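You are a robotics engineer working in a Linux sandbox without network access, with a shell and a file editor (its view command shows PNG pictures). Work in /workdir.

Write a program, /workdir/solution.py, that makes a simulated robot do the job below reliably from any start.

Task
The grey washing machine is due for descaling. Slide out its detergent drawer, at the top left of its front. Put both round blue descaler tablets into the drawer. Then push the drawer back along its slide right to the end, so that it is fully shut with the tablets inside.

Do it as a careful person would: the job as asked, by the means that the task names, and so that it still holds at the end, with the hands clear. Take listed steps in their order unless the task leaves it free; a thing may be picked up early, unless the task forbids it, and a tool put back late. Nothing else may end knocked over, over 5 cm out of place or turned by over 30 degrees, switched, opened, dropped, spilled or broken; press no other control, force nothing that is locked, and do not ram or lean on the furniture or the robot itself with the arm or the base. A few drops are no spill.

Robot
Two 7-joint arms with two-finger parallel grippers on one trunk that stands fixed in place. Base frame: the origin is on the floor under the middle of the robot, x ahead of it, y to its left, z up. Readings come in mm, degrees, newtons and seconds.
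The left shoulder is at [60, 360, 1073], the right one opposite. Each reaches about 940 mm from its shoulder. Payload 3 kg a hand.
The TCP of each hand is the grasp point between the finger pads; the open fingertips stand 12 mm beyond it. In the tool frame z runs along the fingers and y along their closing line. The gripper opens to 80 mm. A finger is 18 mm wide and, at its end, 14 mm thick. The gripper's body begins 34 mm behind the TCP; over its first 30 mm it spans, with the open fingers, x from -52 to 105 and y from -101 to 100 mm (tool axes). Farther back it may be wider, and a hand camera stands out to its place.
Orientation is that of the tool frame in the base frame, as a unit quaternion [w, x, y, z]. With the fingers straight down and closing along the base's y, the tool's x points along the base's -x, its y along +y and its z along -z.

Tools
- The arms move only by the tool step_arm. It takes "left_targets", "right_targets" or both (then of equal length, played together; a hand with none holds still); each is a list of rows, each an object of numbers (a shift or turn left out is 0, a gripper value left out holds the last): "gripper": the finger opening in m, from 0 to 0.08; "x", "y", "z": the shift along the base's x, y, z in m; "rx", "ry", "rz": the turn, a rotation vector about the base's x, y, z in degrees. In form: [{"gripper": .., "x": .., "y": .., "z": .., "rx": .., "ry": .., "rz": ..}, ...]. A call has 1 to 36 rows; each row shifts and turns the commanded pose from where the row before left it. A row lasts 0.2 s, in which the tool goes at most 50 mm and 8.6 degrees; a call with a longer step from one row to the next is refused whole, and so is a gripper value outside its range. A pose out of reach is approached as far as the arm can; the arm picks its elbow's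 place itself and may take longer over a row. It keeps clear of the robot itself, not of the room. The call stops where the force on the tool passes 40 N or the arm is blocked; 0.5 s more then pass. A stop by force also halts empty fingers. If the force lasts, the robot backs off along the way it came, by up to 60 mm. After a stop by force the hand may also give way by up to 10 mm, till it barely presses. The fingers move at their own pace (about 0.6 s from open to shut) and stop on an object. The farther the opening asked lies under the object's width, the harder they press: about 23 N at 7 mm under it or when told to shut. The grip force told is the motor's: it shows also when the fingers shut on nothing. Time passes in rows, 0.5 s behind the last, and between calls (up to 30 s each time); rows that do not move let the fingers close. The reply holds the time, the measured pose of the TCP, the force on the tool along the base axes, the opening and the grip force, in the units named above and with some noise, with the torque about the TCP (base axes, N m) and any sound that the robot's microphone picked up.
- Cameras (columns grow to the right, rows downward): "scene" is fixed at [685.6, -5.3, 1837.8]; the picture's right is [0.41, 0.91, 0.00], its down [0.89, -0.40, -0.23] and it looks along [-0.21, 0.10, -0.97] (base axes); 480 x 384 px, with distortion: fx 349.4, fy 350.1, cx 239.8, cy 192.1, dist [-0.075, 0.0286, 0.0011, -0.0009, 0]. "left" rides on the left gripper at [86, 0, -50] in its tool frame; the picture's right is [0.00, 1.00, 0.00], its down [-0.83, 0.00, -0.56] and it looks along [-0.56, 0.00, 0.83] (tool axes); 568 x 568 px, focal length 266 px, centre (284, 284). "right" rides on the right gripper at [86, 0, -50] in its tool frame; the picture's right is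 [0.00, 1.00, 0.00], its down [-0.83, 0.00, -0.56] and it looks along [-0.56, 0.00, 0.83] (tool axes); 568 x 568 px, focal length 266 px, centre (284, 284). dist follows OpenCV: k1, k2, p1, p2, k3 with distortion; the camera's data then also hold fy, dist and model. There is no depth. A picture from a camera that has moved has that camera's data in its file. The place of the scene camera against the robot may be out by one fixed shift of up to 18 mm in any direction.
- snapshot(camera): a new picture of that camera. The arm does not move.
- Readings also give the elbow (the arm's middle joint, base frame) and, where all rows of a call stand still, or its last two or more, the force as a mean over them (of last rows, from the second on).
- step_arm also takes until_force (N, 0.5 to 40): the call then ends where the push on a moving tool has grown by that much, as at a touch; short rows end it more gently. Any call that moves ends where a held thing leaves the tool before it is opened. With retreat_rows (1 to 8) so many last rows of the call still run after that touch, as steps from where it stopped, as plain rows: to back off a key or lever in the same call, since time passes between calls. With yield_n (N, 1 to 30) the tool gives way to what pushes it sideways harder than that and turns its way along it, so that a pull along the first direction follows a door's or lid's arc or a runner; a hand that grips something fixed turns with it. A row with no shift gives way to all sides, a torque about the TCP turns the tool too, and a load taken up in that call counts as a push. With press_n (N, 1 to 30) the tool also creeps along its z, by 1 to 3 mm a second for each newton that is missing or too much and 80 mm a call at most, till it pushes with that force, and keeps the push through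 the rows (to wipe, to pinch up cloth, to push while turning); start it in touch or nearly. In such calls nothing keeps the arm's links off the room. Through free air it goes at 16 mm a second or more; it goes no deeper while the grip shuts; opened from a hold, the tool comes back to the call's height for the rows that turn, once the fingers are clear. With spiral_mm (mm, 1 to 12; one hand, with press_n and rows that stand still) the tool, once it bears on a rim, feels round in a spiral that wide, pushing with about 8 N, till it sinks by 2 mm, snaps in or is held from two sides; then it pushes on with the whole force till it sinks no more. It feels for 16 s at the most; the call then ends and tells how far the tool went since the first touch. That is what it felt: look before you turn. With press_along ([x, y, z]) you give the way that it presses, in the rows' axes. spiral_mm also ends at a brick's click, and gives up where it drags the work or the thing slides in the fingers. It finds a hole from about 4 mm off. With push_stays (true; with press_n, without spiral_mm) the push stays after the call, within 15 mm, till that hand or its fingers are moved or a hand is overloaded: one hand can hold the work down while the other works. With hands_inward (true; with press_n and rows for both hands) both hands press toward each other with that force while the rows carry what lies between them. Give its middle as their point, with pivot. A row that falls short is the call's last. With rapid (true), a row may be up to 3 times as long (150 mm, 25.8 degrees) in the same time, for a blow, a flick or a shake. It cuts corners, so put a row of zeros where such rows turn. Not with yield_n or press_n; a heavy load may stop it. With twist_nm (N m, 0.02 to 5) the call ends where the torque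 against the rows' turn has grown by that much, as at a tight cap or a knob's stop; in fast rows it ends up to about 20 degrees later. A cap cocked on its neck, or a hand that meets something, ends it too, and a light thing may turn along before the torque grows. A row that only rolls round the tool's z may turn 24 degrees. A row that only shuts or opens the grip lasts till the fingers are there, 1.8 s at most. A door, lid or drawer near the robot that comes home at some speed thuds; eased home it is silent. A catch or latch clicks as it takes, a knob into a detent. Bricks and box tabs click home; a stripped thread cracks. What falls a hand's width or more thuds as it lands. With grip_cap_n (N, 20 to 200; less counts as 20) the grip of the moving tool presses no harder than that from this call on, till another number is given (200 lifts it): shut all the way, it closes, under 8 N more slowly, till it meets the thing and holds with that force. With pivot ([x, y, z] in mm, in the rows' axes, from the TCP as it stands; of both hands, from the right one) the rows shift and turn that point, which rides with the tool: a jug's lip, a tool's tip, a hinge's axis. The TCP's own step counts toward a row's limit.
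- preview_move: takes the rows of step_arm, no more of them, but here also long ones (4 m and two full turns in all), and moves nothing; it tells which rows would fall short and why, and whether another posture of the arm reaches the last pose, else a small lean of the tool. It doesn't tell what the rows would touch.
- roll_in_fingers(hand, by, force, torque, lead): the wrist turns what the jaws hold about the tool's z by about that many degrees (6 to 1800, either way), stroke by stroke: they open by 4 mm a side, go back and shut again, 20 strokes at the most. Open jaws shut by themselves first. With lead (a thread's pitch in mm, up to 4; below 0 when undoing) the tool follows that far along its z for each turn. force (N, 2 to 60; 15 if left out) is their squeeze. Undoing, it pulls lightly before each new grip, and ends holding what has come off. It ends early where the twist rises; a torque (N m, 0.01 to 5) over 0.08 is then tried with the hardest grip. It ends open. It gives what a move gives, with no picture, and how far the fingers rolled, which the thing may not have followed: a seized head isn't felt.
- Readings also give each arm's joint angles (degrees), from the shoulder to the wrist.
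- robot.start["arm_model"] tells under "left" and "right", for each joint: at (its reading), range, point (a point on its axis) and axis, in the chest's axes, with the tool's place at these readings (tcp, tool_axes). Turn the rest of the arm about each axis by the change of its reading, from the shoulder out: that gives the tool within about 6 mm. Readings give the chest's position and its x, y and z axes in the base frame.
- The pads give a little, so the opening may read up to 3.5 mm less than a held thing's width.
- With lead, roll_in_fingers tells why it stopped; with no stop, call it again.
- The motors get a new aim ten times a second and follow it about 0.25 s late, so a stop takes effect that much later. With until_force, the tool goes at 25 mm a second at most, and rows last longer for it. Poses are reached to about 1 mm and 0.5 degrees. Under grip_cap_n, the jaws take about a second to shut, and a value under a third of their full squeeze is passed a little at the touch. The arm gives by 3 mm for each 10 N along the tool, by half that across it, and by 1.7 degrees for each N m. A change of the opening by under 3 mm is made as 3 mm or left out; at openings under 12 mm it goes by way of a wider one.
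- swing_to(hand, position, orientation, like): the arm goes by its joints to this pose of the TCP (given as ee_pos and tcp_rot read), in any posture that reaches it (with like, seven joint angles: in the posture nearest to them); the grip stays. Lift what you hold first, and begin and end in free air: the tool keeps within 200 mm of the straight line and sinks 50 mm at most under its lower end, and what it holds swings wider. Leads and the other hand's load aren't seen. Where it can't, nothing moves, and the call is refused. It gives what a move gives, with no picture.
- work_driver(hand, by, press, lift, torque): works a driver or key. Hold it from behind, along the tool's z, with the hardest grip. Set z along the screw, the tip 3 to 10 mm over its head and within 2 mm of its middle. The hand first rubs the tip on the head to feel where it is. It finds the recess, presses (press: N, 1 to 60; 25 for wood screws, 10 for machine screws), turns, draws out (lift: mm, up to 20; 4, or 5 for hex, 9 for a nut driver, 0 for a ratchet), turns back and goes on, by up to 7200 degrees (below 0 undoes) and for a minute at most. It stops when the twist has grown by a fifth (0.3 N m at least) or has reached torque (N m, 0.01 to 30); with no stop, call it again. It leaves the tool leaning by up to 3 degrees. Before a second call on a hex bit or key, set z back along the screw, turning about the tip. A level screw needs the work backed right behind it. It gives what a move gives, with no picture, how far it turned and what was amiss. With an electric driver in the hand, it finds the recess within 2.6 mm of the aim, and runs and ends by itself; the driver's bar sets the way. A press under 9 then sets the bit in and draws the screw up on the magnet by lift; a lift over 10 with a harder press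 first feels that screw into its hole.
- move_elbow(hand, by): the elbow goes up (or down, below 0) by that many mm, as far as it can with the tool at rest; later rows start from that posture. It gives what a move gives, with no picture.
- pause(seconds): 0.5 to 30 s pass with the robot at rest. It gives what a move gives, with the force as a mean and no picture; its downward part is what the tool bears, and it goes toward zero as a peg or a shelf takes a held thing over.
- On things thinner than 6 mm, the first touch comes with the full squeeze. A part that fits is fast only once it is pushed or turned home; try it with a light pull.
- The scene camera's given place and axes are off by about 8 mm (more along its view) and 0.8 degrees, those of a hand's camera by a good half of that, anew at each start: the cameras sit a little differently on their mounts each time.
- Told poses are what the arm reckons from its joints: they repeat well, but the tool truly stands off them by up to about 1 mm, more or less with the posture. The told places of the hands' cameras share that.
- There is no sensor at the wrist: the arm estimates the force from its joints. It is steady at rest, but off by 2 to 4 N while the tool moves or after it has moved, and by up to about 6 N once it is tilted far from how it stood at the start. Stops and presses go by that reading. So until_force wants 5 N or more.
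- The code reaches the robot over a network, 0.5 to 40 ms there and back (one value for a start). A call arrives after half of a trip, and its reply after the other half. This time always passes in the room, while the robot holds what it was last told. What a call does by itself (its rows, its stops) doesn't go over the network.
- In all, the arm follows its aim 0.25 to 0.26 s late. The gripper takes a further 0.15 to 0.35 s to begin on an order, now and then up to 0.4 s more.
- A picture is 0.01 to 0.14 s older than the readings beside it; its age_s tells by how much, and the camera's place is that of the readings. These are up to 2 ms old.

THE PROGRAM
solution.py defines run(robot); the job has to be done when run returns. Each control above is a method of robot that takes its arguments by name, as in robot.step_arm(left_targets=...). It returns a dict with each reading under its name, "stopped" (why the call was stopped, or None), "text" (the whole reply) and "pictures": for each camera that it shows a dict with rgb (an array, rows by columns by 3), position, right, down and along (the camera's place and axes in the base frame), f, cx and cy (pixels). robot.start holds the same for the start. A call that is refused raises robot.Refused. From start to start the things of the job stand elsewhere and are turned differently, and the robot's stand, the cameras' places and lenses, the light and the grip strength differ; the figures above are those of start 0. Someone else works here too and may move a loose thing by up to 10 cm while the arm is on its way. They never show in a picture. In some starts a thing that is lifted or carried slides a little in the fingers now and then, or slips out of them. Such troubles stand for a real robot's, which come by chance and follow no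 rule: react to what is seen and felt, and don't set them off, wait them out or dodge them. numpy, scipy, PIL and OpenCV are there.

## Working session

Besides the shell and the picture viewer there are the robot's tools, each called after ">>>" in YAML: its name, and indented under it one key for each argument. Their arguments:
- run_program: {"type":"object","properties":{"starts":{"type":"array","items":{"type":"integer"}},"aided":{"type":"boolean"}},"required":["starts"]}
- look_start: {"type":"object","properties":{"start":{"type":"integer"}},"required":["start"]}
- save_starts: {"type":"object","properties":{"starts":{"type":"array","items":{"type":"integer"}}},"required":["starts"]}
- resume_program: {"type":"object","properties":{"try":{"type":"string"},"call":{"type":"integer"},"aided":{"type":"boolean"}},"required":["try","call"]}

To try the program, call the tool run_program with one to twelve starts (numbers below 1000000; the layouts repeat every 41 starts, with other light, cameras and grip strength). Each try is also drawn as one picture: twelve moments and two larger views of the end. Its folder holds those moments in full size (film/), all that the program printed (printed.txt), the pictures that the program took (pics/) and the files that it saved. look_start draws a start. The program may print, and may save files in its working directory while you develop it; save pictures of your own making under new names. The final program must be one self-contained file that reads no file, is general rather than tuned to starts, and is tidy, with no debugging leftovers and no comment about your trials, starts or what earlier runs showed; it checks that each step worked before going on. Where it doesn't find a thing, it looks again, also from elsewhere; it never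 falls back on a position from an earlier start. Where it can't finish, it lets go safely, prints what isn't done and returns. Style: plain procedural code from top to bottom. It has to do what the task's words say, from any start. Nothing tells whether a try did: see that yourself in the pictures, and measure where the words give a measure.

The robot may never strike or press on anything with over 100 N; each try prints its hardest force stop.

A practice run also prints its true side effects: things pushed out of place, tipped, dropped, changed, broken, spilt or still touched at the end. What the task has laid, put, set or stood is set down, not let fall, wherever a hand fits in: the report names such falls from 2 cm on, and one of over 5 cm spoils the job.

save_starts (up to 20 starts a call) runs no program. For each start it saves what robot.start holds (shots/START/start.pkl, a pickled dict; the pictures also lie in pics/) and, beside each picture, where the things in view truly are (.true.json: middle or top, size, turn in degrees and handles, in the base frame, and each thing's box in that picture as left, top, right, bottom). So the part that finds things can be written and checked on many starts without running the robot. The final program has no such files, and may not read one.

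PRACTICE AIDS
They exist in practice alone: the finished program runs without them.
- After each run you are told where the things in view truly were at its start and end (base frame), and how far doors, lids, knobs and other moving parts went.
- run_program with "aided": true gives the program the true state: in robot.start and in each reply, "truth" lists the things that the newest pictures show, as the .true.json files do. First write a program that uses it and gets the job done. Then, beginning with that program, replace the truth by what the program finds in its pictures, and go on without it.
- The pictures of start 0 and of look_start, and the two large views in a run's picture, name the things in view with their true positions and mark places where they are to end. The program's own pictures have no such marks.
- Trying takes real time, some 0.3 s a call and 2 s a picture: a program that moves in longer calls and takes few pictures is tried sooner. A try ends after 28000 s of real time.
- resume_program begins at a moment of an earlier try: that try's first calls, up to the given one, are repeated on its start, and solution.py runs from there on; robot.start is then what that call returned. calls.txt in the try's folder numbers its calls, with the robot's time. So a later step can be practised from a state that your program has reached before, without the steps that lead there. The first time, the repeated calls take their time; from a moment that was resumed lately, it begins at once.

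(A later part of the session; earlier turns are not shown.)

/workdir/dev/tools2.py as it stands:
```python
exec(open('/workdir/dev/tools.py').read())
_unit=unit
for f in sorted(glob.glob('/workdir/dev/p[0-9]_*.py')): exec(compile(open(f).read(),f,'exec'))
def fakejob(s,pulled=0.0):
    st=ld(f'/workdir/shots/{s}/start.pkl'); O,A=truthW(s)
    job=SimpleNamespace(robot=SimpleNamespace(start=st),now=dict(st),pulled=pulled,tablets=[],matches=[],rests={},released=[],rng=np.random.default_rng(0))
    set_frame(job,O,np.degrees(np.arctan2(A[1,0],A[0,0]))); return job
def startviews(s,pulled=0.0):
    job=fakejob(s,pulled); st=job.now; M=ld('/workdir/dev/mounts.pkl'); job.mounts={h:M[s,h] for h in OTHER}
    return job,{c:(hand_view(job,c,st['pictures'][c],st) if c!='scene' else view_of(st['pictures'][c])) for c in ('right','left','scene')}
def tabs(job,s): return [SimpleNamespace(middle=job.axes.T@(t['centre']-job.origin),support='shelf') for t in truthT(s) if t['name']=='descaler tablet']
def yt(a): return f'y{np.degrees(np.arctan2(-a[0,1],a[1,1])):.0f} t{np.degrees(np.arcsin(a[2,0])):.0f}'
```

```bash
cd /workdir; cat dev/p4_plan.py
```

```text
# ---------------------------------------------------------------- planning

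ARM_MARGIN, JOINT_MARGIN, TRAVEL_MARGIN = 15.0, 9.0, 25.0
WORK_ZONE = (-330, 300, -560, 150, 700, 1350)
CAMERA, CAMERA_LOOK = np.array([86.0, 0.0, -50.0]), np.array([-0.56, 0.0, 0.83])
HANDLE_OPENING, PICK_OPENING, RELEASE_OPENING, FULL_OPENING = 40.0, 50.0, 40.0, 80.0
SHORT_OF_TOUCH = 4.0


def posture_of(job, hand):
    return np.array(job.now[f"{hand}_joint angles"], float)


def clearance(job, hand, postures, beside):
    tcp, tool, _, _ = forward(job.arms[hand], postures)
    return np.minimum(arm_gaps(job, hand, postures, beside),
                      hand_gaps(job, tcp, tool, job.now[f"{hand}_finger_gap"]))


def rest_posture(job, hand):
    """A posture near the upright fold that an arm can get to, off the room and out of the work."""
    arm = job.arms[hand]
    fold = np.array([0, -35, 0, 130, 0, 85, 0])
    postures = fold + job.rng.uniform(-1, 1, (3000, 7)) * [55, 25, 30, 25, 20, 30, 70]
    postures = postures[joint_room(arm, postures) > JOINT_MARGIN]
    middles, radii = arm_balls(arm, postures)
    aside = ball_gaps(middles[:, 7:], radii[7:], [WORK_ZONE])
    outward = -arm.inward * (middles[:, 7:] @ job.axes.T + job.origin)[..., 1]
    own_side = (outward - radii[7:]).min(1)
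    free = clearance(job, hand, postures, posture_of(job, OTHER[hand]))
    off_furniture = ball_gaps(middles[:, 7:], radii[7:], FURNITURE.values())
    merit = (np.minimum(aside, 150) + np.minimum(own_side, 220) + np.minimum(off_furniture, 220)
             + 5 * np.minimum(free, 60) - 0.3 * np.abs(postures - fold).sum(1))
    best = np.argsort(-merit)[:20]
    path, _ = route(job, hand, postures[best], merit.max() - merit[best])
    return posture_of(job, hand) if path is None else path[-1]


def route(job, hand, goals, costs):
    """Postures that lead an arm, straight by its joints, to one of the goals; and its number."""
    arm, start, beside = job.arms[hand], posture_of(job, hand), posture_of(job, OTHER[hand])
    ends = np.vstack([start, goals, job.rests.get(hand, start)])
    first, second = ends[job.rng.integers(len(ends), size=(2, 900))]
    first[::3] = start
    vias = first + job.rng.uniform(0, 1, (900, 1)) ** 2 * (second - first)
    vias += job.rng.normal(size=(900, 7)) * job.rng.uniform(4, 35, (900, 1))
    tcp, tool, _, _ = forward(arm, first[:90])
    raised = tcp + job.rng.uniform((-80, -80, 0), (40, 60, 240), (90, 3))
    vias[:90] = inverse(arm, raised, tool, first[:90], 5)[0]
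    vias = vias[joint_room(arm, vias) > JOINT_MARGIN]
    vias = vias[clearance(job, hand, vias, beside) > TRAVEL_MARGIN + 15][:300]
    nodes = np.vstack([ends, vias])
    gaps = clearance(job, hand, nodes, beside)
    lengths = np.linalg.norm((nodes[:, None] - nodes) * [1.5, 1.5, 1, 1, 0.6, 0.6, 0.4], axis=2)
    weights = 10 + lengths * (1 + lengths / 600)
    sound = set()

    def clear(a, b):
        degrees = np.abs(nodes[b] - nodes[a]).max()
        parts = np.linspace(0, 1, int(degrees / 1.5) + 2)
        wanted = np.minimum(gaps[a] + 0.4 * degrees * parts, gaps[b] + 0.4 * degrees * (1 - parts))
        postures = nodes[a] + parts[:, None] * (nodes[b] - nodes[a])
        return (clearance(job, hand, postures, beside) >= np.minimum(wanted - 3, TRAVEL_MARGIN)).all()

    for _ in range(400):
        distances, previous = dijkstra(weights, indices=0, return_predecessors=True)
        totals = distances[1:len(goals) + 1] + 10 * np.asarray(costs)
        if not np.isfinite(totals.min()):
            break
        path = [totals.argmin() + 1]
        while path[0]:
            path.insert(0, previous[path[0]])
        for a, b in zip(path, path[1:]):
            if (a, b) not in sound and not clear(a, b):
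                weights[a, b] = weights[b, a] = 0
                break
            sound.add((a, b))
        else:
            return nodes[path], path[-1] - 1
    return None, None


def stop(places, axes, opening, margin, spared=(), pulled=None):
    """One stop of a course: a tool pose for each candidate, and the rules for the way there.

    The gripper keeps the margin from all but the spared boxes; the drawer slides on to pulled.
    """
    return SimpleNamespace(places=places, axes=axes, opening=opening, margin=margin,
                           spared=spared, pulled=pulled)


def reach_for(job, hand, places, axes, tries):
    """Clear postures for tool poses, from random beginnings; and the pose's number for each."""
    arm = job.arms[hand]
    wrists = places - 215 * axes[:, :, 2]
    which = np.flatnonzero(np.linalg.norm(wrists - arm.points[1], axis=1) < 800)
    if not len(which):
        return which, np.zeros((0, 7))
    which = job.rng.choice(which, tries)
    seeds = job.rng.uniform([-90, -60, -90, 60, -160, 0, -200],
                            [90, 70, 90, 160, 160, 160, 110], (tries, 7))
    seeds[::10] = posture_of(job, hand)
    postures, reached = inverse(arm, places[which], axes[which], seeds, 25)
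    good = reached & (joint_room(arm, postures) > JOINT_MARGIN)
    good &= arm_gaps(job, hand, postures, job.rests[OTHER[hand]]) > ARM_MARGIN
    return which[good], postures[good]


def rehearse(job, hand, course, which, postures):
    """Lead postures along their candidates' courses. The cost of each grows with every
    narrow pass, and is infinite where the arm cannot follow or comes too near something."""
    arm, stops = job.arms[hand], list(course.values())
    costs, postures = np.zeros(len(which)), postures.copy()
    for last, goal in zip(stops[:1] + stops, stops):
        alive = np.flatnonzero(np.isfinite(costs))
        if not len(alive):
            break
        places, axes = last.places[which[alive]], last.axes[which[alive]]
        shifts = goal.places[which[alive]] - places
        turns = turn_between(axes, goal.axes[which[alive]])
        count = int(max(np.linalg.norm(shifts, axis=1).max() / 18,
                        np.degrees(np.linalg.norm(turns, axis=1).max()) / 7)) + 1
        slide = 0 if goal.pulled is None else (goal.pulled - job.pulled) / count
        slack = np.full(len(alive), 15.0)
        for part in np.arange(1, count + 1) / count:
            job = altered(job, pulled=job.pulled + slide)
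            on = np.flatnonzero(slack > 0)
            if not len(on):
                break
            place = places[on] + part * shifts[on]
            tool = Rotation.from_rotvec(part * turns[on]).as_matrix() @ axes[on]
            moved, reached = inverse(arm, place, tool, postures[alive[on]], 4)
            smooth = np.abs(moved - postures[alive[on]]).max(1) < 16
            postures[alive[on]] = moved
            slack[on] = np.min([
                np.where(reached & smooth, slack[on], -1), joint_room(arm, moved) - JOINT_MARGIN,
                arm_gaps(job, hand, moved, job.rests[OTHER[hand]]) - ARM_MARGIN,
                hand_gaps(job, place, tool, goal.opening, goal.spared) - goal.margin], 0)
        costs[alive] += np.where(slack > 0, (15 - slack) ** 2 / 8, np.inf)
    return costs


def plans_for(job, hand, course, costs, tries=2000):
    """The best ways in which a hand can run one of the candidate courses."""
    entry = course["entry"]
    which, postures = reach_for(job, hand, entry.places, entry.axes, tries)
    totals = (costs[which] + 0.03 * np.abs(postures - posture_of(job, hand)).sum(1)
              + rehearse(job, hand, course, which, postures))
    return [SimpleNamespace(hand=hand, posture=postures[i], cost=totals[i], course=course,
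                            number=which[i])
            for i in np.argsort(totals)[:8] if np.isfinite(totals[i])]


def pointing(pitch, slant, roll):
    """Tool axes, fingers toward the machine, pitched down and slanted to the left."""
    return turn(V, pitch) @ turn(UP, slant) @ turn(V, 90) @ turn(UP, roll)


def handle_plans(job, hand, pull):
    """Ways to come at the drawer's handle, grip it, draw it out to pull and leave."""
    count = 1000
    pitch, slant = job.rng.uniform(5, 36, count), job.rng.uniform(-40, 48, count)
    axes = pointing(pitch, slant, job.rng.choice([90, -90], count))
    shut = HANDLE + np.outer(job.rng.uniform(-35, 35, count), V) - 2 * axes[:, :, 2]
    grip, drawn, back = shut - job.pulled * U, shut - pull * U, 45 * axes[:, :, 2]
    course = {"entry": stop(grip - back, axes, HANDLE_OPENING, 15),
              "grip": stop(grip, axes, HANDLE_OPENING, 7, ["handle"]),
              "drawn": stop(drawn, axes, HANDLE_OPENING, 7, ["handle"], pull),
              "exit": stop(drawn - back, axes, HANDLE_OPENING, 7, ["handle"])}
    costs = 0.3 * np.abs(pitch - 20) + 0.5 * np.abs(slant) + 0.2 * np.abs(grip[:, 1])
    return plans_for(job, hand, course, costs)


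def slide_plans(job, hand, goal):
    """Ways to slide the open drawer on or back, with shut fingertips against its front plate."""
    count = 2000
    outer, inner, _, _, _, top = DRAWER["drawer front"]
    face, way, pitches = (inner, -U, (85, 110)) if goal > job.pulled else (outer, U, (5, 80))
    pitch, slant = job.rng.uniform(*pitches, count), job.rng.uniform(-40, 40, count)
    axes = pointing(pitch, slant, job.rng.uniform(-180, 180, count))
    corners = grid((-9.5, 9.5), (-14, 14), (12,)) @ axes.transpose(0, 2, 1)
    tips = corners[np.arange(count), (corners @ way).argmax(1)]
    spots = job.rng.uniform((face, -40, top - 28), (face, 40, top - 12), (count, 3))
    near = spots - tips - SHORT_OF_TOUCH * way
    first, last = near - job.pulled * U, near - goal * U
    gap, back = 12 * way, 45 * axes[:, :, 2]
    plate = ["drawer front"]
    course = {"entry": stop(first - gap - back, axes, 0, 15),
              "before": stop(first - gap, axes, 0, 4),
              "near": stop(first, axes, 0, 2),
              "slid": stop(last, axes, 0, 2, plate, goal),
              "off": stop(last - gap, axes, 0, 2, plate),
              "exit": stop(last - gap - back, axes, 0, 4, plate)}
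    costs = 0.3 * np.abs(slant) + 0.2 * np.abs(spots[:, 1]) - 20 * axes[:, :, 2] @ way
    return plans_for(job, hand, course, costs)


def look_plans(job, hand, target):
    """Ways to hold a hand's camera so that it shows the target and what lies around it."""
    count = 600
    axes = downward(job.rng.uniform(-180, 180, count), job.rng.uniform(-40, 40, count))
    distance = job.rng.uniform(200, 380, count)
    sight = (axes @ turn(V, job.rng.uniform(0, 20, count))) @ CAMERA_LOOK
    eyes = target - distance[:, None] * sight
    around = target + grid((-20, 20), (-40, 40), (0,))
    seen = ~hidden(job, eyes[:, None], around).any(1) & (sight[:, 2] < -0.7)
    course = {"entry": stop((eyes - axes @ CAMERA)[seen], axes[seen], FULL_OPENING, TRAVEL_MARGIN)}
    return plans_for(job, hand, course, 0.05 * distance[seen], tries=600)


def within_reach(job, hand, candidates, count):
    """So many draws from those candidates (places, angles, costs) that a hand can take, or None."""
    places, angles, costs = candidates
    if not len(places):
        return None
    which, _ = reach_for(job, hand, places, downward(*angles.T), 2000)
    if not len(which):
        return None
    chances = (costs[which] - costs[which].min() + 8) ** -2.0
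    draws = job.rng.choice(which, count, p=chances / chances.sum())
    return [values[draws] for values in candidates]


def grasps(job, tablet):
    """Poses in which the fingers fit around a tablet, their tips just clear of its support."""
    count = 4000
    angles = job.rng.uniform((-180, -48, 0), (180, 48, 0), (count, 3))
    axes = downward(*angles.T)
    sine, cosine = axes[:, 2, 0], -axes[:, 2, 2]
    pinch = np.column_stack([-7 * sine, np.zeros(count), np.full(count, 9.0)])
    places = tablet.middle - (axes @ pinch[..., None])[..., 0]
    places[:, 2] = tablet.middle[2] - TABLET_HEIGHT / 2 + 1.3 + 12 * cosine + 9 * np.abs(sine)
    fit = hand_gaps(job, places, axes, PICK_OPENING, [tablet.support]) > 7
    return places[fit], angles[fit], 0.6 * np.abs(angles[fit, 1])


def releases(job):
    """Poses in which the fingers get deep into the open drawer, beside what lies in it.

    The first tablet goes to the left, so that there is room for the second.
    """
    count = 6000
    places = job.rng.uniform((78, -24, 784), (165, 24, 784), (count, 3)) - job.pulled * U
    angles = job.rng.uniform((-25, -14, -14), (25, 28, 14), (count, 3))
    angles[::4, 0] += 180
    angles[::2, 2] *= 0.2
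    axes = downward(*angles.T)
    fit = hand_gaps(job, places, axes, RELEASE_OPENING) > 3.5
    sinking = np.flatnonzero(fit)
    while len(sinking):
        sinking = sinking[hand_gaps(job, places[sinking] - UP, axes[sinking], RELEASE_OPENING) > 3.5]
        places[sinking] -= UP
    costs = 4 * (places[:, 2] - 760)
    taken = [tablet.middle for tablet in job.tablets if tablet.support == "tray"] or job.released
    if not taken:
        costs += np.maximum(14 - places[:, 1], 0)
    for spot in taken:
        apart = np.linalg.norm((places + 9 * axes[:, :, 2] - spot)[:, :2], axis=1)
        costs += 3 * np.maximum(38 - apart, 0)
    return places[fit], angles[fit], costs[fit]


def approach(job, places, axes, opening, support):
    """The first stops of a course that comes down on a tablet from the open side."""
    hover = places - 14 * axes[:, :, 2] + 14 * UP
    retreat = job.rng.uniform((-110, -40, 0), (0, 30, 50), (len(places), 3))
    return {"entry": stop(hover + retreat, axes, opening, 15),
            "hover": stop(hover, axes, opening, 6),
            "touch": stop(places, axes, opening, 6, [support])}


def carry_plans(job, hand, tablet, picks, drops):
    """Ways to take a tablet and bring it, low over the shelf and the machine's top, to a drop.

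    Without drops it is laid on the machine's top, nearer to the drawer.
    """
    count, draw, top = 3000, job.rng.uniform, FURNITURE["machine"][5]
    picks = within_reach(job, hand, picks, count)
    if not picks:
        return []
    grip, angles, costs = picks
    if drops:
        drops, base = within_reach(job, hand, drops, count), []
        if not drops:
            return []
        low, last_angles, drop_costs = drops
    else:
        low, base = draw((88, -300, 0), (100, -90, 0), (count, 3)), ["machine"]
        low[:, 2] = top + TABLET_HEIGHT / 2 + grip[:, 2] - tablet.middle[2]
        last_angles = angles + np.outer(draw(-180, 180, count), (1, 0, 0))
        drop_costs = 0.1 * np.abs(low[:, 1] + 170)
    change = (last_angles - angles + 180) % 360 - 180
    long_way = np.abs(change[:, 0]) + draw(0, 200, count) > 290
    change[:, 0] -= 360 * np.sign(change[:, 0]) * long_way
    parts = np.maximum.accumulate(draw((-0.5, -0.5, 0), (2, 1.5, 3), (count, 3)).clip(0, 1), 1)
    axes, turned_axes, out_axes, down_axes, last_axes = (
        downward(*(angles.T + part * change.T)) for part in (0, *parts.T, 1))

    course = approach(job, grip, axes, PICK_OPENING, tablet.support)
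    lifted = course["hover"].places
    edge = np.array(FURNITURE[tablet.support][0:6:2]) + 28
    clear = np.maximum(lifted + draw((-110, -70, 0), (0, 30, 20), (count, 3)), edge)
    turned = clear + np.outer(90 * draw(0, 1, count) ** 4, UP)
    out = np.column_stack([draw(70, 110, count), np.maximum(clear[:, 1], -450), turned[:, 2]])
    height = top + 30 + 70 * draw(0, 1, count) ** 2
    over = np.column_stack([draw(55, 100, count), low[:, 1] - draw(0, 45, count), height])
    stretch = draw(-25, 35, count).clip(0)
    outward = unit(np.cross(over - job.arms[hand].points[1], UP)) * stretch[:, None]
    down = out + draw(0, 0.4, (count, 1)) * (over - out)
    down[:, 2] = height
    above = np.column_stack([low[:, :2], height])
    width = 2 * TABLET_RADIUS
    course.update(lifted=stop(lifted, axes, width, 6, [tablet.support]),
                  clear=stop(clear, axes, width, 6),
                  turned=stop(turned, turned_axes, width, 8),
                  out=stop(out, out_axes, width, 8),
                  down=stop(down, turn(outward, 1) @ down_axes, width, 8),
                  over=stop(over, turn(outward, 1) @ last_axes, width, 8),
                  sight=stop((over + above) / 2, turn(outward, 0.5) @ last_axes, width, 8),
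                  above=stop(above, last_axes, width, 8),
                  low=stop(low, last_axes, RELEASE_OPENING, 3, base))
    costs = (costs + drop_costs + 0.05 * np.abs(change[:, 0]) * (2 - parts[:, 0]) + 0.3 * stretch
             + 0.2 * (out - lifted)[:, 2] + 0.6 * (height - top) + 0.1 * np.abs(down - out)[:, 1])
    return plans_for(job, hand, course, costs)


def drag_plans(job, hand, tablet):
    """Ways to set one fingertip on a hemmed-in tablet and draw it to the open part of the shelf."""
    count, draw = 20000, job.rng.uniform
    tilt, aside = draw(-45, 58, count), draw((-7, -7, 0), (2, 2, 0), (count, 3))
    axes = downward(draw(-180, 180, count), tilt)
    finger = job.rng.choice([-1, 1], count) * (FULL_OPENING / 2 + 6)
    tips = np.column_stack([-9 * np.sign(tilt), finger, np.full(count, 12.0)])
    places = tablet.middle + aside + TABLET_HEIGHT / 2 * UP - (axes @ tips[..., None])[..., 0]
    shifts = draw((190, -470, 0), (210, -395, 0), (count, 3)) - tablet.middle * (1, 1, 0)
    costs = 0.3 * np.abs(tilt) + 0.2 * np.linalg.norm(shifts, axis=1) + np.linalg.norm(aside, axis=1)
    keep = hand_gaps(job, places, axes, FULL_OPENING, [tablet.support]) > 7
    for other in job.tablets:
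        way = tablet.middle + np.linspace(0.2, 1, 9)[:, None, None] * shifts
        keep &= np.linalg.norm(way - other.middle, axis=2).min(0) > 2 * TABLET_RADIUS + 4
    keep = np.repeat(np.flatnonzero(keep), 5)
    places, axes, drawn = places[keep], axes[keep], (places + shifts)[keep]
    course = approach(job, places, axes, FULL_OPENING, tablet.support)
    course.update(drawn=stop(drawn, axes, FULL_OPENING, 6, [tablet.support]),
                  exit=stop(drawn + 30 * UP, axes, FULL_OPENING, 6, [tablet.support]))
    return plans_for(job, hand, course, costs[keep])
```

```bash
cd /workdir; cat dev/p5_job.py; cat dev/dbg.py dev/t27.py dev/build.sh
```

```text
# ---------------------------------------------------------------- moving

TOUCH_FORCE, HOME_FORCE = 8.0, 30.0
OPEN_PULL, OPEN_ENOUGH = 160.0, 145.0
DRAG_PRESS = 2.5
AWKWARD = 160.0


def command(job, control, **arguments):
    """Call one of the robot's controls and keep its readings; tell why it stopped short, if so."""
    job.now = {**job.now, **getattr(job.robot, control)(**arguments)}
    return job.now["stopped"]


def where(job, hand):
    """TCP and tool axes in the machine's frame."""
    tcp, tool = tool_pose(job.now, hand)
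    return job.axes.T @ (tcp - job.origin), job.axes.T @ tool


def glide(job, hand, place, axes, stride=20.0, **options):
    """Move a tool straight to a pose, by about stride in each row; tell whether it got there."""
    tcp, tool = where(job, hand)
    shift, spin = job.axes @ (place - tcp), job.axes @ np.degrees(turn_between(tool, axes))
    count = int(max(np.linalg.norm(shift) / stride, np.linalg.norm(spin) / 6)) + 1
    row = dict(zip(("x", "y", "z", "rx", "ry", "rz"), (np.append(shift / 1000, spin) / count).tolist()))
    for first in range(0, count, 36):
        if command(job, "step_arm", **{f"{hand}_targets": [row] * min(36, count - first)}, **options):
            return False
    return True


def shift_by(job, hand, shift, **options):
    tcp, tool = where(job, hand)
    return glide(job, hand, tcp + shift, tool, **options)


def set_fingers(job, hand, opening):
    command(job, "step_arm", **{f"{hand}_targets": [{"gripper": opening / 1000}]})


def holds(job, hand, width):
    return (width - 6 < job.now[f"{hand}_finger_gap"] < width + 4
            and job.now[f"{hand}_grip_force"] > 8)


def holds_tablet(job, hand):
    return holds(job, hand, 2 * TABLET_RADIUS)


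def swing(job, hand, first, last):
    """Swing an arm between postures, by halves if that is far or refused; tell if it got there."""
    degrees = np.abs(last - first).max()
    if degrees < 38:
        (tcp,), (tool,), _, _ = forward(job.arms[hand], last)
        x, y, z, w = Rotation.from_matrix(job.axes @ tool).as_quat().tolist()
        try:
            return not command(job, "swing_to", hand=hand, orientation=[w, x, y, z],
                               position=(job.axes @ tcp + job.origin).tolist(), like=last.tolist())
        except job.robot.Refused:
            if degrees < 6:
                return glide(job, hand, tcp, tool, stride=5, until_force=TOUCH_FORCE)
    middle = (first + last) / 2
    return swing(job, hand, first, middle) and swing(job, hand, middle, last)


def travel(job, hand, goals, costs):
    """Bring an arm to one of the postures; tell to which, or None."""
    for _ in range(3):
        path, number = route(job, hand, goals, costs)
        if path is not None and all(swing(job, hand, *leg) for leg in zip(path, path[1:])):
            return number
    return None


def park(job, hand):
    at_rest = np.abs(posture_of(job, hand) - job.rests[hand]).max() < 12
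    return at_rest or travel(job, hand, [job.rests[hand]], [0]) is not None


def by_either(planner, job, *arguments):
    return [plan for hand in OTHER for plan in planner(job, hand, *arguments)]


def take_up(job, plans):
    """Park one arm and bring the other to the entry of a good plan; return that plan, or None."""
    if not plans:
        return None
    hand = min(plans, key=lambda plan: plan.cost).hand
    plans = [plan for plan in plans if plan.hand == hand]
    if not park(job, OTHER[hand]):
        return None
    opening = plans[0].course["entry"].opening
    if abs(job.now[f"{hand}_finger_gap"] - opening) > 3:
        set_fingers(job, hand, opening)
    number = travel(job, hand, [plan.posture for plan in plans], [plan.cost for plan in plans])
    return None if number is None else plans[number]


def go(job, plan, name, shift=0.0, **options):
    """Move to a stop of a plan; tell whether the tool got there."""
    goal = plan.course[name]
    return glide(job, plan.hand, goal.places[plan.number] + shift, goal.axes[plan.number], **options)


def take_view(job, hand):
    command(job, "snapshot", camera=hand)
    return hand_view(job, hand, job.now["pictures"][hand], job.now)


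def look(job, hand):
    """Take a picture and bring the machine's frame and the tablets' places up to date."""
    view = take_view(job, hand)
    refine_frame(job, view)
    note_tablets(job, view)
    return view


def look_at(job, target):
    """Take a picture of a place with whichever hand gets there best; None if neither does."""
    plan = take_up(job, by_either(look_plans, job, target))
    return plan and look(job, plan.hand)


# ---------------------------------------------------------------- the steps of the job

def find_machine(job):
    """Find the machine and the tablets, looking again from further back if need be."""
    pictures = job.robot.start["pictures"]
    job.mounts = {hand: mount_error(pictures[hand], job.now, hand) for hand in OTHER}
    views = [hand_view(job, hand, pictures[hand], job.now) for hand in OTHER]
    found = machine_in(view_of(pictures["scene"]), views)
    for _ in range(3):
        if not found:
            rows = [{"x": -0.01, "ry": -3.0}] * 4
            command(job, "step_arm", left_targets=rows, right_targets=rows, until_force=TOUCH_FORCE)
            views = [take_view(job, hand) for hand in OTHER]
            command(job, "snapshot", camera="scene")
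            found = machine_in(view_of(job.now["pictures"]["scene"]), views)
    if not found:
        raise Unfinished("the washing machine was not found")
    set_frame(job, *found)
    job.matches = [border_match(views, border_pairs(BORDERS + DRAWER_BORDERS, 2.5, 6))]
    for view in views:
        note_tablets(job, view)
    job.rests = {hand: rest_posture(job, hand) for hand in OTHER}


def check_drawer(job, hand):
    """Correct how far the drawer is taken to stand out, where a picture tells otherwise."""
    seen = drawer_in(job, take_view(job, hand))
    if seen is not None and abs(seen - job.pulled) > 6:
        job.pulled = seen if seen > 6 else 0.0


def pull_handle(job):
    """Draw the drawer out by its handle, as far as an arm can follow it."""
    for pull in (OPEN_PULL, 110, 85, 70, 58):
        plans = by_either(handle_plans, job, pull)
        if plans:
            break
    plan = take_up(job, plans)
    if not plan:
        return
    hand = plan.hand
    look(job, hand)
    if go(job, plan, "entry") and go(job, plan, "grip", until_force=TOUCH_FORCE):
        set_fingers(job, hand, 0)
        if holds(job, hand, HANDLE_THICKNESS):
            before = where(job, hand)[0]
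            go(job, plan, "drawn", stride=8)
            if holds(job, hand, HANDLE_THICKNESS):
                job.pulled += (before - where(job, hand)[0])[0]
        set_fingers(job, hand, HANDLE_OPENING)
    shift_by(job, hand, -45 * where(job, hand)[1][:, 2])
    check_drawer(job, hand)


def slide_drawer(job, goals):
    """Slide the open drawer with the fingertips to the first of the goals that is in reach.

    At its shut end it is pressed home. Tells whether it then stood firm in that place.
    """
    for goal in goals:
        plans = by_either(slide_plans, job, goal)
        if plans:
            break
    plan = take_up(job, plans)
    if not plan:
        return False
    hand, way = plan.hand, U * np.sign(job.pulled - goal)
    touching = plan.course["slid"].places[plan.number] + SHORT_OF_TOUCH * way
    firm = False
    if go(job, plan, "entry") and go(job, plan, "before", until_force=TOUCH_FORCE):
        if go(job, plan, "slid", (SHORT_OF_TOUCH if goal else -8) * way, stride=8) and not goal:
            firm = not go(job, plan, "slid", 34 * way, stride=1.25, until_force=HOME_FORCE)
        pulled = goal + (touching - where(job, hand)[0])[0]
        job.pulled = min(pulled, job.pulled) if way[0] > 0 else max(pulled, job.pulled)
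        firm = firm and job.pulled < 4
        job.pulled = 0.0 if firm else max(job.pulled, 1.0)
        shift_by(job, hand, -16 * way)
    shift_by(job, hand, -45 * where(job, hand)[1][:, 2])
    check_drawer(job, hand)
    return firm and job.pulled == 0


def open_drawer(job):
    for _ in range(6):
        if job.pulled < 50:
            pull_handle(job)
        elif job.pulled < OPEN_ENOUGH:
            slide_drawer(job, [OPEN_PULL - 2])
    if job.pulled < OPEN_ENOUGH:
        raise Unfinished("the drawer could not be slid out")


def shut_drawer(job):
    for _ in range(6):
        if slide_drawer(job, [goal for goal in (0, 50, 75, 100) if not goal or goal < job.pulled - 20]):
            return
    raise Unfinished("the drawer could not be pushed home")


def without(job, tablet):
    return [other for other in job.tablets if other is not tablet]


def hover_over(job, plan, tablet):
    """Hover over a tablet and look at it again; return it as it is seen now.

    If it is gone, or lies where the plan no longer fits, the hand goes back and None is returned.
    """
    touch = plan.course["touch"]
    if go(job, plan, "entry") and go(job, plan, "hover", stride=10):
        job.tablets = without(job, tablet)
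        look(job, plan.hand)
        for seen in job.tablets:
            shift = seen.middle - tablet.middle
            gap = hand_gaps(altered(job, tablets=without(job, seen)), touch.places[[plan.number]] + shift,
                            touch.axes[[plan.number]], touch.opening, touch.spared)[0]
            if np.linalg.norm(shift) < 12 and gap > 4:
                return seen
    go(job, plan, "entry", stride=10)
    return None


def drag(job, plan, tablet):
    seen = hover_over(job, plan, tablet)
    if seen:
        shift = seen.middle - tablet.middle - DRAG_PRESS * UP
        if go(job, plan, "touch", shift, stride=3, until_force=2 * TOUCH_FORCE):
            go(job, plan, "drawn", shift, stride=5, until_force=2 * TOUCH_FORCE)
        shift_by(job, plan.hand, 30 * UP, stride=10)
        job.tablets = without(job, seen)
        look(job, plan.hand)


def pick_up(job, plan, tablet):
    """Grip a tablet and lift it; tell whether it is in the fingers."""
    seen = hover_over(job, plan, tablet)
    if not seen:
        return False
    shift = seen.middle - tablet.middle
    job.tablets = without(job, seen)
    if go(job, plan, "touch", shift, stride=4, until_force=TOUCH_FORCE):
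        set_fingers(job, plan.hand, 0)
        if holds_tablet(job, plan.hand):
            go(job, plan, "lifted", shift, stride=6)
        if holds_tablet(job, plan.hand):
            return True
        set_fingers(job, plan.hand, PICK_OPENING)
    go(job, plan, "hover", stride=10)
    look(job, plan.hand)
    go(job, plan, "entry", stride=10)
    return False


def set_down(job, hand):
    """Lower a tablet that is still held onto what lies under it, open the fingers and rise again."""
    if holds_tablet(job, hand):
        place, axes = where(job, hand)
        shift_by(job, hand, -170 * UP, stride=5, until_force=TOUCH_FORCE)
        set_fingers(job, hand, RELEASE_OPENING)
        glide(job, hand, place, axes)


def carry(job, plan, tablet):
    """Bring a tablet to the plan's end and let it go there; then look where it lies."""
    hand, low = plan.hand, plan.course["low"].places[plan.number]
    if not pick_up(job, plan, tablet):
        return
    if all(go(job, plan, name, stride=16) and holds_tablet(job, hand)
           for name in ("clear", "turned", "out", "down", "over", "above")):
        go(job, plan, "low", -2 * UP, stride=4.5, until_force=TOUCH_FORCE)
        if where(job, hand)[0][2] < low[2] + 12:
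            if holds_tablet(job, hand) and low[0] < FURNITURE["machine"][0]:
                job.released.append(low)
            set_fingers(job, hand, RELEASE_OPENING)
        go(job, plan, "above")
        go(job, plan, "over" if holds_tablet(job, hand) else "sight")
    set_down(job, hand)
    look(job, hand)


def advance(job, tablet):
    """Bring a tablet into the drawer or, where that is awkward, nearer to it or into the open.

    Tells whether a way was found.
    """
    scene = altered(job, tablets=without(job, tablet))
    picks = grasps(scene, tablet)
    step, plans = carry, by_either(carry_plans, scene, tablet, picks, releases(scene))
    if tablet.support != "machine" and not any(plan.cost < AWKWARD for plan in plans):
        plans = by_either(carry_plans, scene, tablet, picks, None) or plans
    if tablet.support == "shelf" and not any(plan.cost < AWKWARD for plan in plans):
        drags = by_either(drag_plans, scene, tablet) if tablet.middle[0] > 225 or not plans else []
        step, plans = (drag, drags) if drags else (step, plans)
    plan = take_up(job, plans)
    if plan:
        step(job, plan, tablet)
    return bool(plan)


def search(job):
    """Look over the places where a tablet may lie until both are known."""
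    targets = [(210, -440, 966), (100, -340, 868), (100, -80, 868), (140, -640, 844)]
    targets.insert(0 if len(job.released) > len(job.tablets) else 3, (100 - job.pulled, 0, 740))
    for target in targets:
        if len(job.tablets) < TABLETS:
            look_at(job, np.array(target, float))


def load_tablets(job):
    for _ in range(20):
        if all(tablet.support == "tray" for tablet in job.tablets):
            search(job)
        loose = [tablet for tablet in job.tablets if tablet.support != "tray"]
        if not loose and max(len(job.tablets), len(job.released)) >= TABLETS:
            return
        for tablet in sorted(loose, key=lambda tablet: tablet.middle[0]):
            if advance(job, tablet):
                break
    raise Unfinished("a tablet could not be found or reached")


def run(robot):
    job = SimpleNamespace(robot=robot, now=dict(robot.start), rng=np.random.default_rng(0),
                          pulled=0.0, tablets=[], released=[], rests={})
    steps = [("find the washing machine", find_machine), ("slide out the drawer", open_drawer),
             ("put both tablets in", load_tablets), ("shut the drawer", shut_drawer)]
    try:
        while steps:
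            steps[0][1](job)
            steps.pop(0)
        print("Both tablets are in the drawer and it is shut.")
    except (Unfinished, robot.Refused) as trouble:
        print(f"Stopped: {trouble}. Not done: {', '.join(name for name, _ in steps)}.")
    for hand in job.rests:
        set_down(job, hand)
        park(job, hand)


import pickle, time, traceback
np.set_printoptions(precision=1, suppress=True, linewidth=170)
LOG = []; TAG = ['']; TRACE = []
def trace(*a): TRACE.append(' '.join(map(str, a)))
def _wrap(name, show):
    f = globals()[name]
    def g(*a, **k):
        t0 = time.time(); r = f(*a, **k)
        m = show(r, *a, **k)
        if m is not None: trace(f'  [{name} {time.time()-t0:.1f}s] {m}')
        return r
    globals()[name] = g
_command = command
def command(job, control, **a):
    try: r = _command(job, control, **a)
    except job.robot.Refused as e:
        trace('REFUSED', control, e); raise
    hand = a.get('hand') or a.get('camera') or ('left' if 'left_targets' in a else 'right')
    rec = {k: v for k, v in job.now.items() if k not in ('pictures', 'truth', 'arm_model')}
    rec.update(control=control, hand=hand, tag=TAG[0], pulled=job.pulled, args={k: v for k, v in a.items() if 'targets' not in k})
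    if hasattr(job, 'origin'): rec.update(origin=job.origin, yaw=job.yaw)
    LOG.append(rec)
    if control != 'snapshot' and hasattr(job, 'arms'):
        q = posture_of(job, hand); p, R = where(job, hand)
        ag = arm_gaps(job, hand, q, posture_of(job, OTHER[hand]))[0]
        extra = f" dq{np.abs(q - a['like']).max():.0f}" if 'like' in a else ''
        snd = [l for l in job.now['text'].splitlines() if 'sound' in l or 'heard' in l]
        trace(f"{len(LOG)} {control[:5]} {hand[0]} {TAG[0]} {p} F{job.axes.T @ job.now[hand + '_contact_force']} g{job.now[hand + '_finger_gap']:.1f}/{job.now[hand + '_grip_force']:.0f} arm{ag:.0f} j{joint_room(job.arms[hand], q):.0f}{extra} {r or ''} {' '.join(snd)}")
    TAG[0] = ''
    return r
_go = go
def go(job, plan, name, *a, **k):
    TAG[0] = name
    return _go(job, plan, name, *a, **k)
def _yt(a): return f'y{np.degrees(np.arctan2(-a[0,1],a[1,1])):.0f} t{np.degrees(np.arcsin(a[2,0])):.0f} l{np.degrees(np.arcsin(a[2,1])):.0f}'
def _pl(r, job, hand, *a):
    if not r: return f'{hand} none'
    p = r[0]; last = list(p.course.values())[-1]
    return f"{hand} {len(r)} cost {p.cost:.0f} {_yt(p.course['entry'].axes[p.number])} > {_yt(last.axes[p.number])} {last.places[p.number]}"
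for n in ('handle_plans', 'slide_plans', 'carry_plans', 'drag_plans', 'look_plans'): _wrap(n, _pl)
_wrap('route', lambda r, job, hand, *a: f'{hand} ' + ('NONE' if r[0] is None else f'{len(r[0])-1} legs, goal {r[1]} {r[0][-1].round()}'))
_wrap('note_tablets', lambda r, job, v: f'frame {job.origin[:2]} {job.yaw:.2f} ' + ' '.join(f'{t.support}{t.middle[:2]}{t.fit:.2f}' for t in job.tablets))
_wrap('drawer_in', lambda r, job, v: f'seen {r} believed {job.pulled:.1f}')
def _tu(r, job, plans):
    if r: return f'from actual posture: {rehearse(altered(job, tablets=[]), r.hand, r.course, np.array([r.number]), posture_of(job, r.hand)[None])[0]:.0f} planned {rehearse(altered(job, tablets=[]), r.hand, r.course, np.array([r.number]), r.posture[None])[0]:.0f}'
_wrap('take_up', _tu)
_run = run
def run(robot):
    try: _run(robot)
    finally:
        pickle.dump(LOG, open('log.pkl', 'wb')); open('trace.txt', 'w').write('\n'.join(TRACE) + '\n')
        for l in TRACE:
            if 'REFUSED' in l or 'NONE' in l or 'stopped' in l or 'heard' in l: print(l[:75], l[75:].split('):')[-1][:45], l[l.find('heard'):] if 'heard' in l else '')
        print([l for l in TRACE if 'note_tablets' in l][-1:])
exec(open('dev/tools2.py').read())
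import sys
np.set_printoptions(precision=1,suppress=True,linewidth=200)
def readings(pic,hand,gap):
    cam=np.column_stack([pic[k] for k in('right','down','along')]); loc=np.array([[0,1,0],[-0.83,0,-0.56],[-0.56,0,0.83]]).T
    R=Rotation.from_matrix(cam@np.linalg.inv(loc)); x,y,z,w=R.as_quat()
    return {hand+'_tcp_rot':[w,x,y,z],hand+'_ee_pos':pic['position']-R.as_matrix()@CAMERA,hand+'_finger_gap':gap}
def views(run):
    L=ld(run+'/log.pkl'); s=int(run.split('start')[1]); job=fakejob(s%41)
    job.mounts={}
    for h in OTHER:
        pic=ldpic(f'{run}/pics/000_{h}.png'); job.mounts[h]=mount_error(pic,readings(pic,h,80.2),h)
    snaps=[(i,r) for i,r in enumerate(L) if r['control']=='snapshot']; files=[f for f in sorted(glob.glob(run+'/pics/*.png')) if '/000_' not in f]
    for (i,r),f in zip(snaps,files):
        job.now={**job.now,**r}; set_frame(job,r['origin'],r['yaw']); job.pulled=r['pulled']
        yield job,hand_view(job,r['hand'],ldpic(f),r),f,L[i-1]
if __name__=='__main__' and sys.argv[1:]:
  for run in sys.argv[1:]:
    for job,view,f,prev in views(run):
        if prev['tag']=='' and prev['control']=='step_arm' and prev[prev['hand']+'_finger_gap']<45:
            pairs = border_pairs(DRAWER_BORDERS + TRAY_BORDERS, 1.5, 12)
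            keep=~hidden(job, eye_of(job, view), pairs[:, 0] - job.pulled * U); pairs=pairs[keep]
            pulls = np.arange(-4.0, SLIDE + 5)
            sc = border_match([view], pairs)(job.origin - np.outer(pulls, job.axes @ U), job.yaw)
            rival = sc[np.abs(pulls - pulls[sc.argmax()]) > 8].max()
            print(f[5:],f'believed {job.pulled:.0f} pairs {keep.sum()} best {pulls[sc.argmax()]} {sc.max():.1f} rival {rival:.1f} at belief {sc[np.abs(pulls-job.pulled)<4].max():.1f}',eye_of(job,view))
        if 'start61' in run: print('   ',f[-14:],[(t.support,t.middle[:2],round(t.fit,2)) for t in tablets_in(job,view)])
#!/bin/bash
cd /workdir/dev
cat p1_model.py p2_vision.py p3_machine.py p4_plan.py p5_job.py > /tmp/sol.py
[ "$1" = dbg ] && cat dbg.py >> /tmp/sol.py
python -m py_compile /tmp/sol.py && cp /tmp/sol.py ../solution.py && wc -l ../solution.py
```

```bash
cd /workdir; cat mont.py; ls runs/022_start109/pics | head -80 | tr '\n' ' '; python mont.py v/m109.png 3 568 runs/022_start109/pics/{030,041,088,101,123}_left.png runs/022_start109/pics/000_left.png; grep -n "note_tablets\|carry_plans\|drag_plans" runs/022_start109/trace.txt | head -60
```

```text
import sys,cv2,numpy as np
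out=sys.argv[1]; n=int(sys.argv[2]); w=int(sys.argv[3]); fs=sys.argv[4:]
ims=[]
for f in fs:
    im=cv2.imread(f); h=int(im.shape[0]*w/im.shape[1]); im=cv2.resize(im,(w,h),interpolation=cv2.INTER_AREA)
    cv2.putText(im,f.replace('/pics','').replace('shots/','').replace('runs/','')[-34:],(3,14),0,0.45,(0,255,255),1); ims.append(im)
H=max(i.shape[0] for i in ims)
ims=[np.pad(i,((0,H-i.shape[0]),(0,0),(0,0))) for i in ims]
while len(ims)%n: ims.append(np.zeros_like(ims[0]))
cv2.imwrite(out,np.vstack([np.hstack(ims[i:i+n]) for i in range(0,len(ims),n)]))
000_left.json 000_left.png 000_right.json 000_right.png 000_scene.json 000_scene.png 010_left.json 010_left.png 019_left.json 019_left.png 030_left.json 030_left.png 035_left.json 035_left.png 041_left.json 041_left.png 050_right.json 050_right.png 059_right.json 059_right.png 075_right.json 075_right.png 088_left.json 088_left.png 095_left.json 095_left.png 101_left.json 101_left.png 114_left.json 114_left.png 123_left.json 123_left.png 131_left.json 131_left.png 133_left.json 133_left.png 140_left.json 140_left.png 152_left.json 152_left.png 160_left.json 160_left.png 162_left.json 162_left.png 170_left.json 170_left.png 185_right.json 185_right.png 201_right.json 201_right.png 211_left.json 211_left.png 220_right.json 220_right.png 229_left.json 229_left.png 240_left.json 240_left.png 244_left.json 244_left.png 246_left.json 246_left.png 248_left.json 248_left.png 250_left.json 250_left.png 252_left.json 252_left.png 263_left.json 263_left.png 278_left.json 278_left.png 283_left.json 283_left.png 285_left.json 285_left.png 293_left.json 293_left.png 297_left.json 297_left.png 1:  [note_tablets 0.4s] frame [912.5 262. ] -45.00 shelf[ 233.8 -444.3]0.96
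2:  [note_tablets 0.3s] frame [912.5 262. ] -45.00 shelf[ 233.6 -448.7]0.96 shelf[ 241.9 -520.5]0.96
17:  [note_tablets 0.2s] frame [911.5 261.6] -44.76 shelf[ 233.6 -448.7]0.96 shelf[ 241.9 -520.5]0.96
25:  [carry_plans 7.3s] left 8 cost 244 y-177 t40 l0 > y12 t-5 l2 [-62.1 -14.4 776. ]
26:  [carry_plans 0.7s] right none
27:  [carry_plans 14.0s] left 8 cost 85 y-8 t-44 l0 > y-7 t-44 l0 [  97.6 -122.5  881.2]
28:  [carry_plans 16.1s] right 1 cost 86 y1 t-12 l0 > y-3 t-12 l0 [  94.5 -289.6  879.9]
38:  [note_tablets 0.1s] frame [911.4 261.7] -44.75 
46:  [note_tablets 0.1s] frame [911.  262.2] -44.63 shelf[ 230.2 -446.4]0.95 shelf[ 238.1 -517.3]0.94
47:  [carry_plans 6.4s] left 8 cost 223 y7 t-44 l0 > y-11 t-6 l-1 [-67.6 -11.1 777. ]
48:  [carry_plans 0.4s] right none
49:  [carry_plans 6.0s] left 8 cost 88 y1 t-39 l0 > y-23 t-39 l0 [  91.1 -254.8  881.3]
50:  [carry_plans 6.6s] right 4 cost 106 y14 t-1 l0 > y-20 t-1 l0 [  91.6 -294.4  878.4]
57:  [note_tablets 0.1s] frame [911.  262.2] -44.63 
69:  [note_tablets 0.1s] frame [911.1 261.9] -44.67 shelf[ 233.  -449.6]0.95 shelf[ 240.9 -521.4]0.94
70:  [carry_plans 12.5s] left 8 cost 204 y2 t-41 l0 > y-17 t-1 l8 [-58.1   9.7 773. ]
71:  [carry_plans 0.8s] right none
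72:  [carry_plans 10.8s] left 8 cost 89 y-5 t-42 l0 > y25 t-42 l0 [  97.4 -171.6  881.2]
73:  [carry_plans 6.8s] right 8 cost 83 y20 t-11 l0 > y-18 t-11 l0 [  93.4 -299.3  879.8]
82:  [note_tablets 0.1s] frame [911.3 261.7] -44.74 shelf[ 232.2 -449.1]0.95 shelf[ 240.2 -521. ]0.90
96:  [note_tablets 0.1s] frame [911.4 261.6] -44.66 machine[  91.6 -301. ]0.86 shelf[ 240.2 -521. ]0.90
97:  [carry_plans 20.2s] left 8 cost 172 y-14 t-12 l0 > y-2 t-1 l2 [-76.4  -6.5 771. ]
98:  [carry_plans 0.5s] right none
112:  [note_tablets 0.1s] frame [912.  261.2] -44.64 shelf[ 240.2 -521. ]0.90
114:  [carry_plans 5.4s] left 7 cost 232 y2 t-42 l0 > y9 t-4 l0 [-60.4 -13.1 775. ]
115:  [carry_plans 0.3s] right none
116:  [carry_plans 8.0s] left 8 cost 73 y4 t-45 l0 > y-4 t-45 l0 [  90.7 -210.4  881.1]
117:  [carry_plans 9.5s] right 4 cost 103 y165 t43 l0 > y-151 t43 l0 [  96.5 -207.8  881.2]
124:  [note_tablets 0.1s] frame [912.  261.2] -44.64 
133:  [note_tablets 0.1s] frame [911.  262.1] -44.63 machine[ 149.2 -273.3]0.96 shelf[ 238.6 -518.3]0.93
134:  [carry_plans 4.5s] left 3 cost 235 y-175 t45 l0 > y-4 t-3 l10 [-54.3   1.4 775. ]
135:  [carry_plans 0.5s] right none
149:  [note_tablets 0.0s] frame [911.  262.1] -44.63 shelf[ 238.6 -518.3]0.93
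151:  [carry_plans 5.2s] left 8 cost 214 y-5 t-44 l0 > y-9 t2 l8 [-66.  -1. 770.]
152:  [carry_plans 0.3s] right none
153:  [carry_plans 5.2s] left 8 cost 71 y-9 t-47 l0 > y-23 t-47 l0 [  89.6 -173.8  881.1]
154:  [carry_plans 6.1s] right 8 cost 90 y5 t-21 l0 > y-7 t-21 l0 [  98.2 -288.8  880.7]
163:  [note_tablets 0.1s] frame [911.  262.1] -44.63 
174:  [note_tablets 0.2s] frame [911.5 261.4] -44.59 shelf[ 241.2 -519.8]0.94
180:  [note_tablets 0.1s] frame [912.2 261.2] -44.68 machine[ 151.5 -272.4]0.95 counter[ 104.9 -558.7]0.87
181:  [carry_plans 2.5s] left none
182:  [carry_plans 0.4s] right none
183:  [carry_plans 2.3s] left none
184:  [carry_plans 1.9s] right none
185:  [carry_plans 3.0s] left 5 cost 233 y-179 t44 l0 > y-12 t2 l5 [-68.4  -2.3 769. ]
186:  [carry_plans 0.4s] right none
194:  [note_tablets 0.0s] frame [912.2 261.2] -44.68 counter[ 104.9 -558.7]0.87
196:  [carry_plans 2.5s] left none
197:  [carry_plans 0.3s] right none
198:  [carry_plans 2.3s] left 3 cost 190 y-94 t35 l0 > y-167 t35 l0 [  91.7 -207.2  881.3]
199:  [carry_plans 2.1s] right none
211:  [note_tablets 0.1s] frame [912.2 261.2] -44.68 
222:  [note_tablets 0.1s] frame [912.2 261.2] -44.68 shelf[ 242.1 -519.1]0.95
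228:  [note_tablets 0.1s] frame [912.2 261.2] -44.68 machine[ 151.4 -271.7]0.94 shelf[ 242.1 -519.1]0.95
229:  [carry_plans 3.1s] left 8 cost 252 y-179 t44 l0 > y-8 t-7 l3 [-65.1  -1.1 777. ]
230:  [carry_plans 0.4s] right none
239:  [note_tablets 0.0s] frame [912.2 261.2] -44.68 shelf[ 242.1 -519.1]0.95
241:  [carry_plans 4.7s] left 8 cost 211 y-2 t-40 l0 > y8 t-1 l6 [-69.   4. 772.]
242:  [carry_plans 0.3s] right none
243:  [carry_plans 5.0s] left 8 cost 89 y-8 t-46 l0 > y-21 t-46 l0 [  97.8 -216.2  881.1]
```

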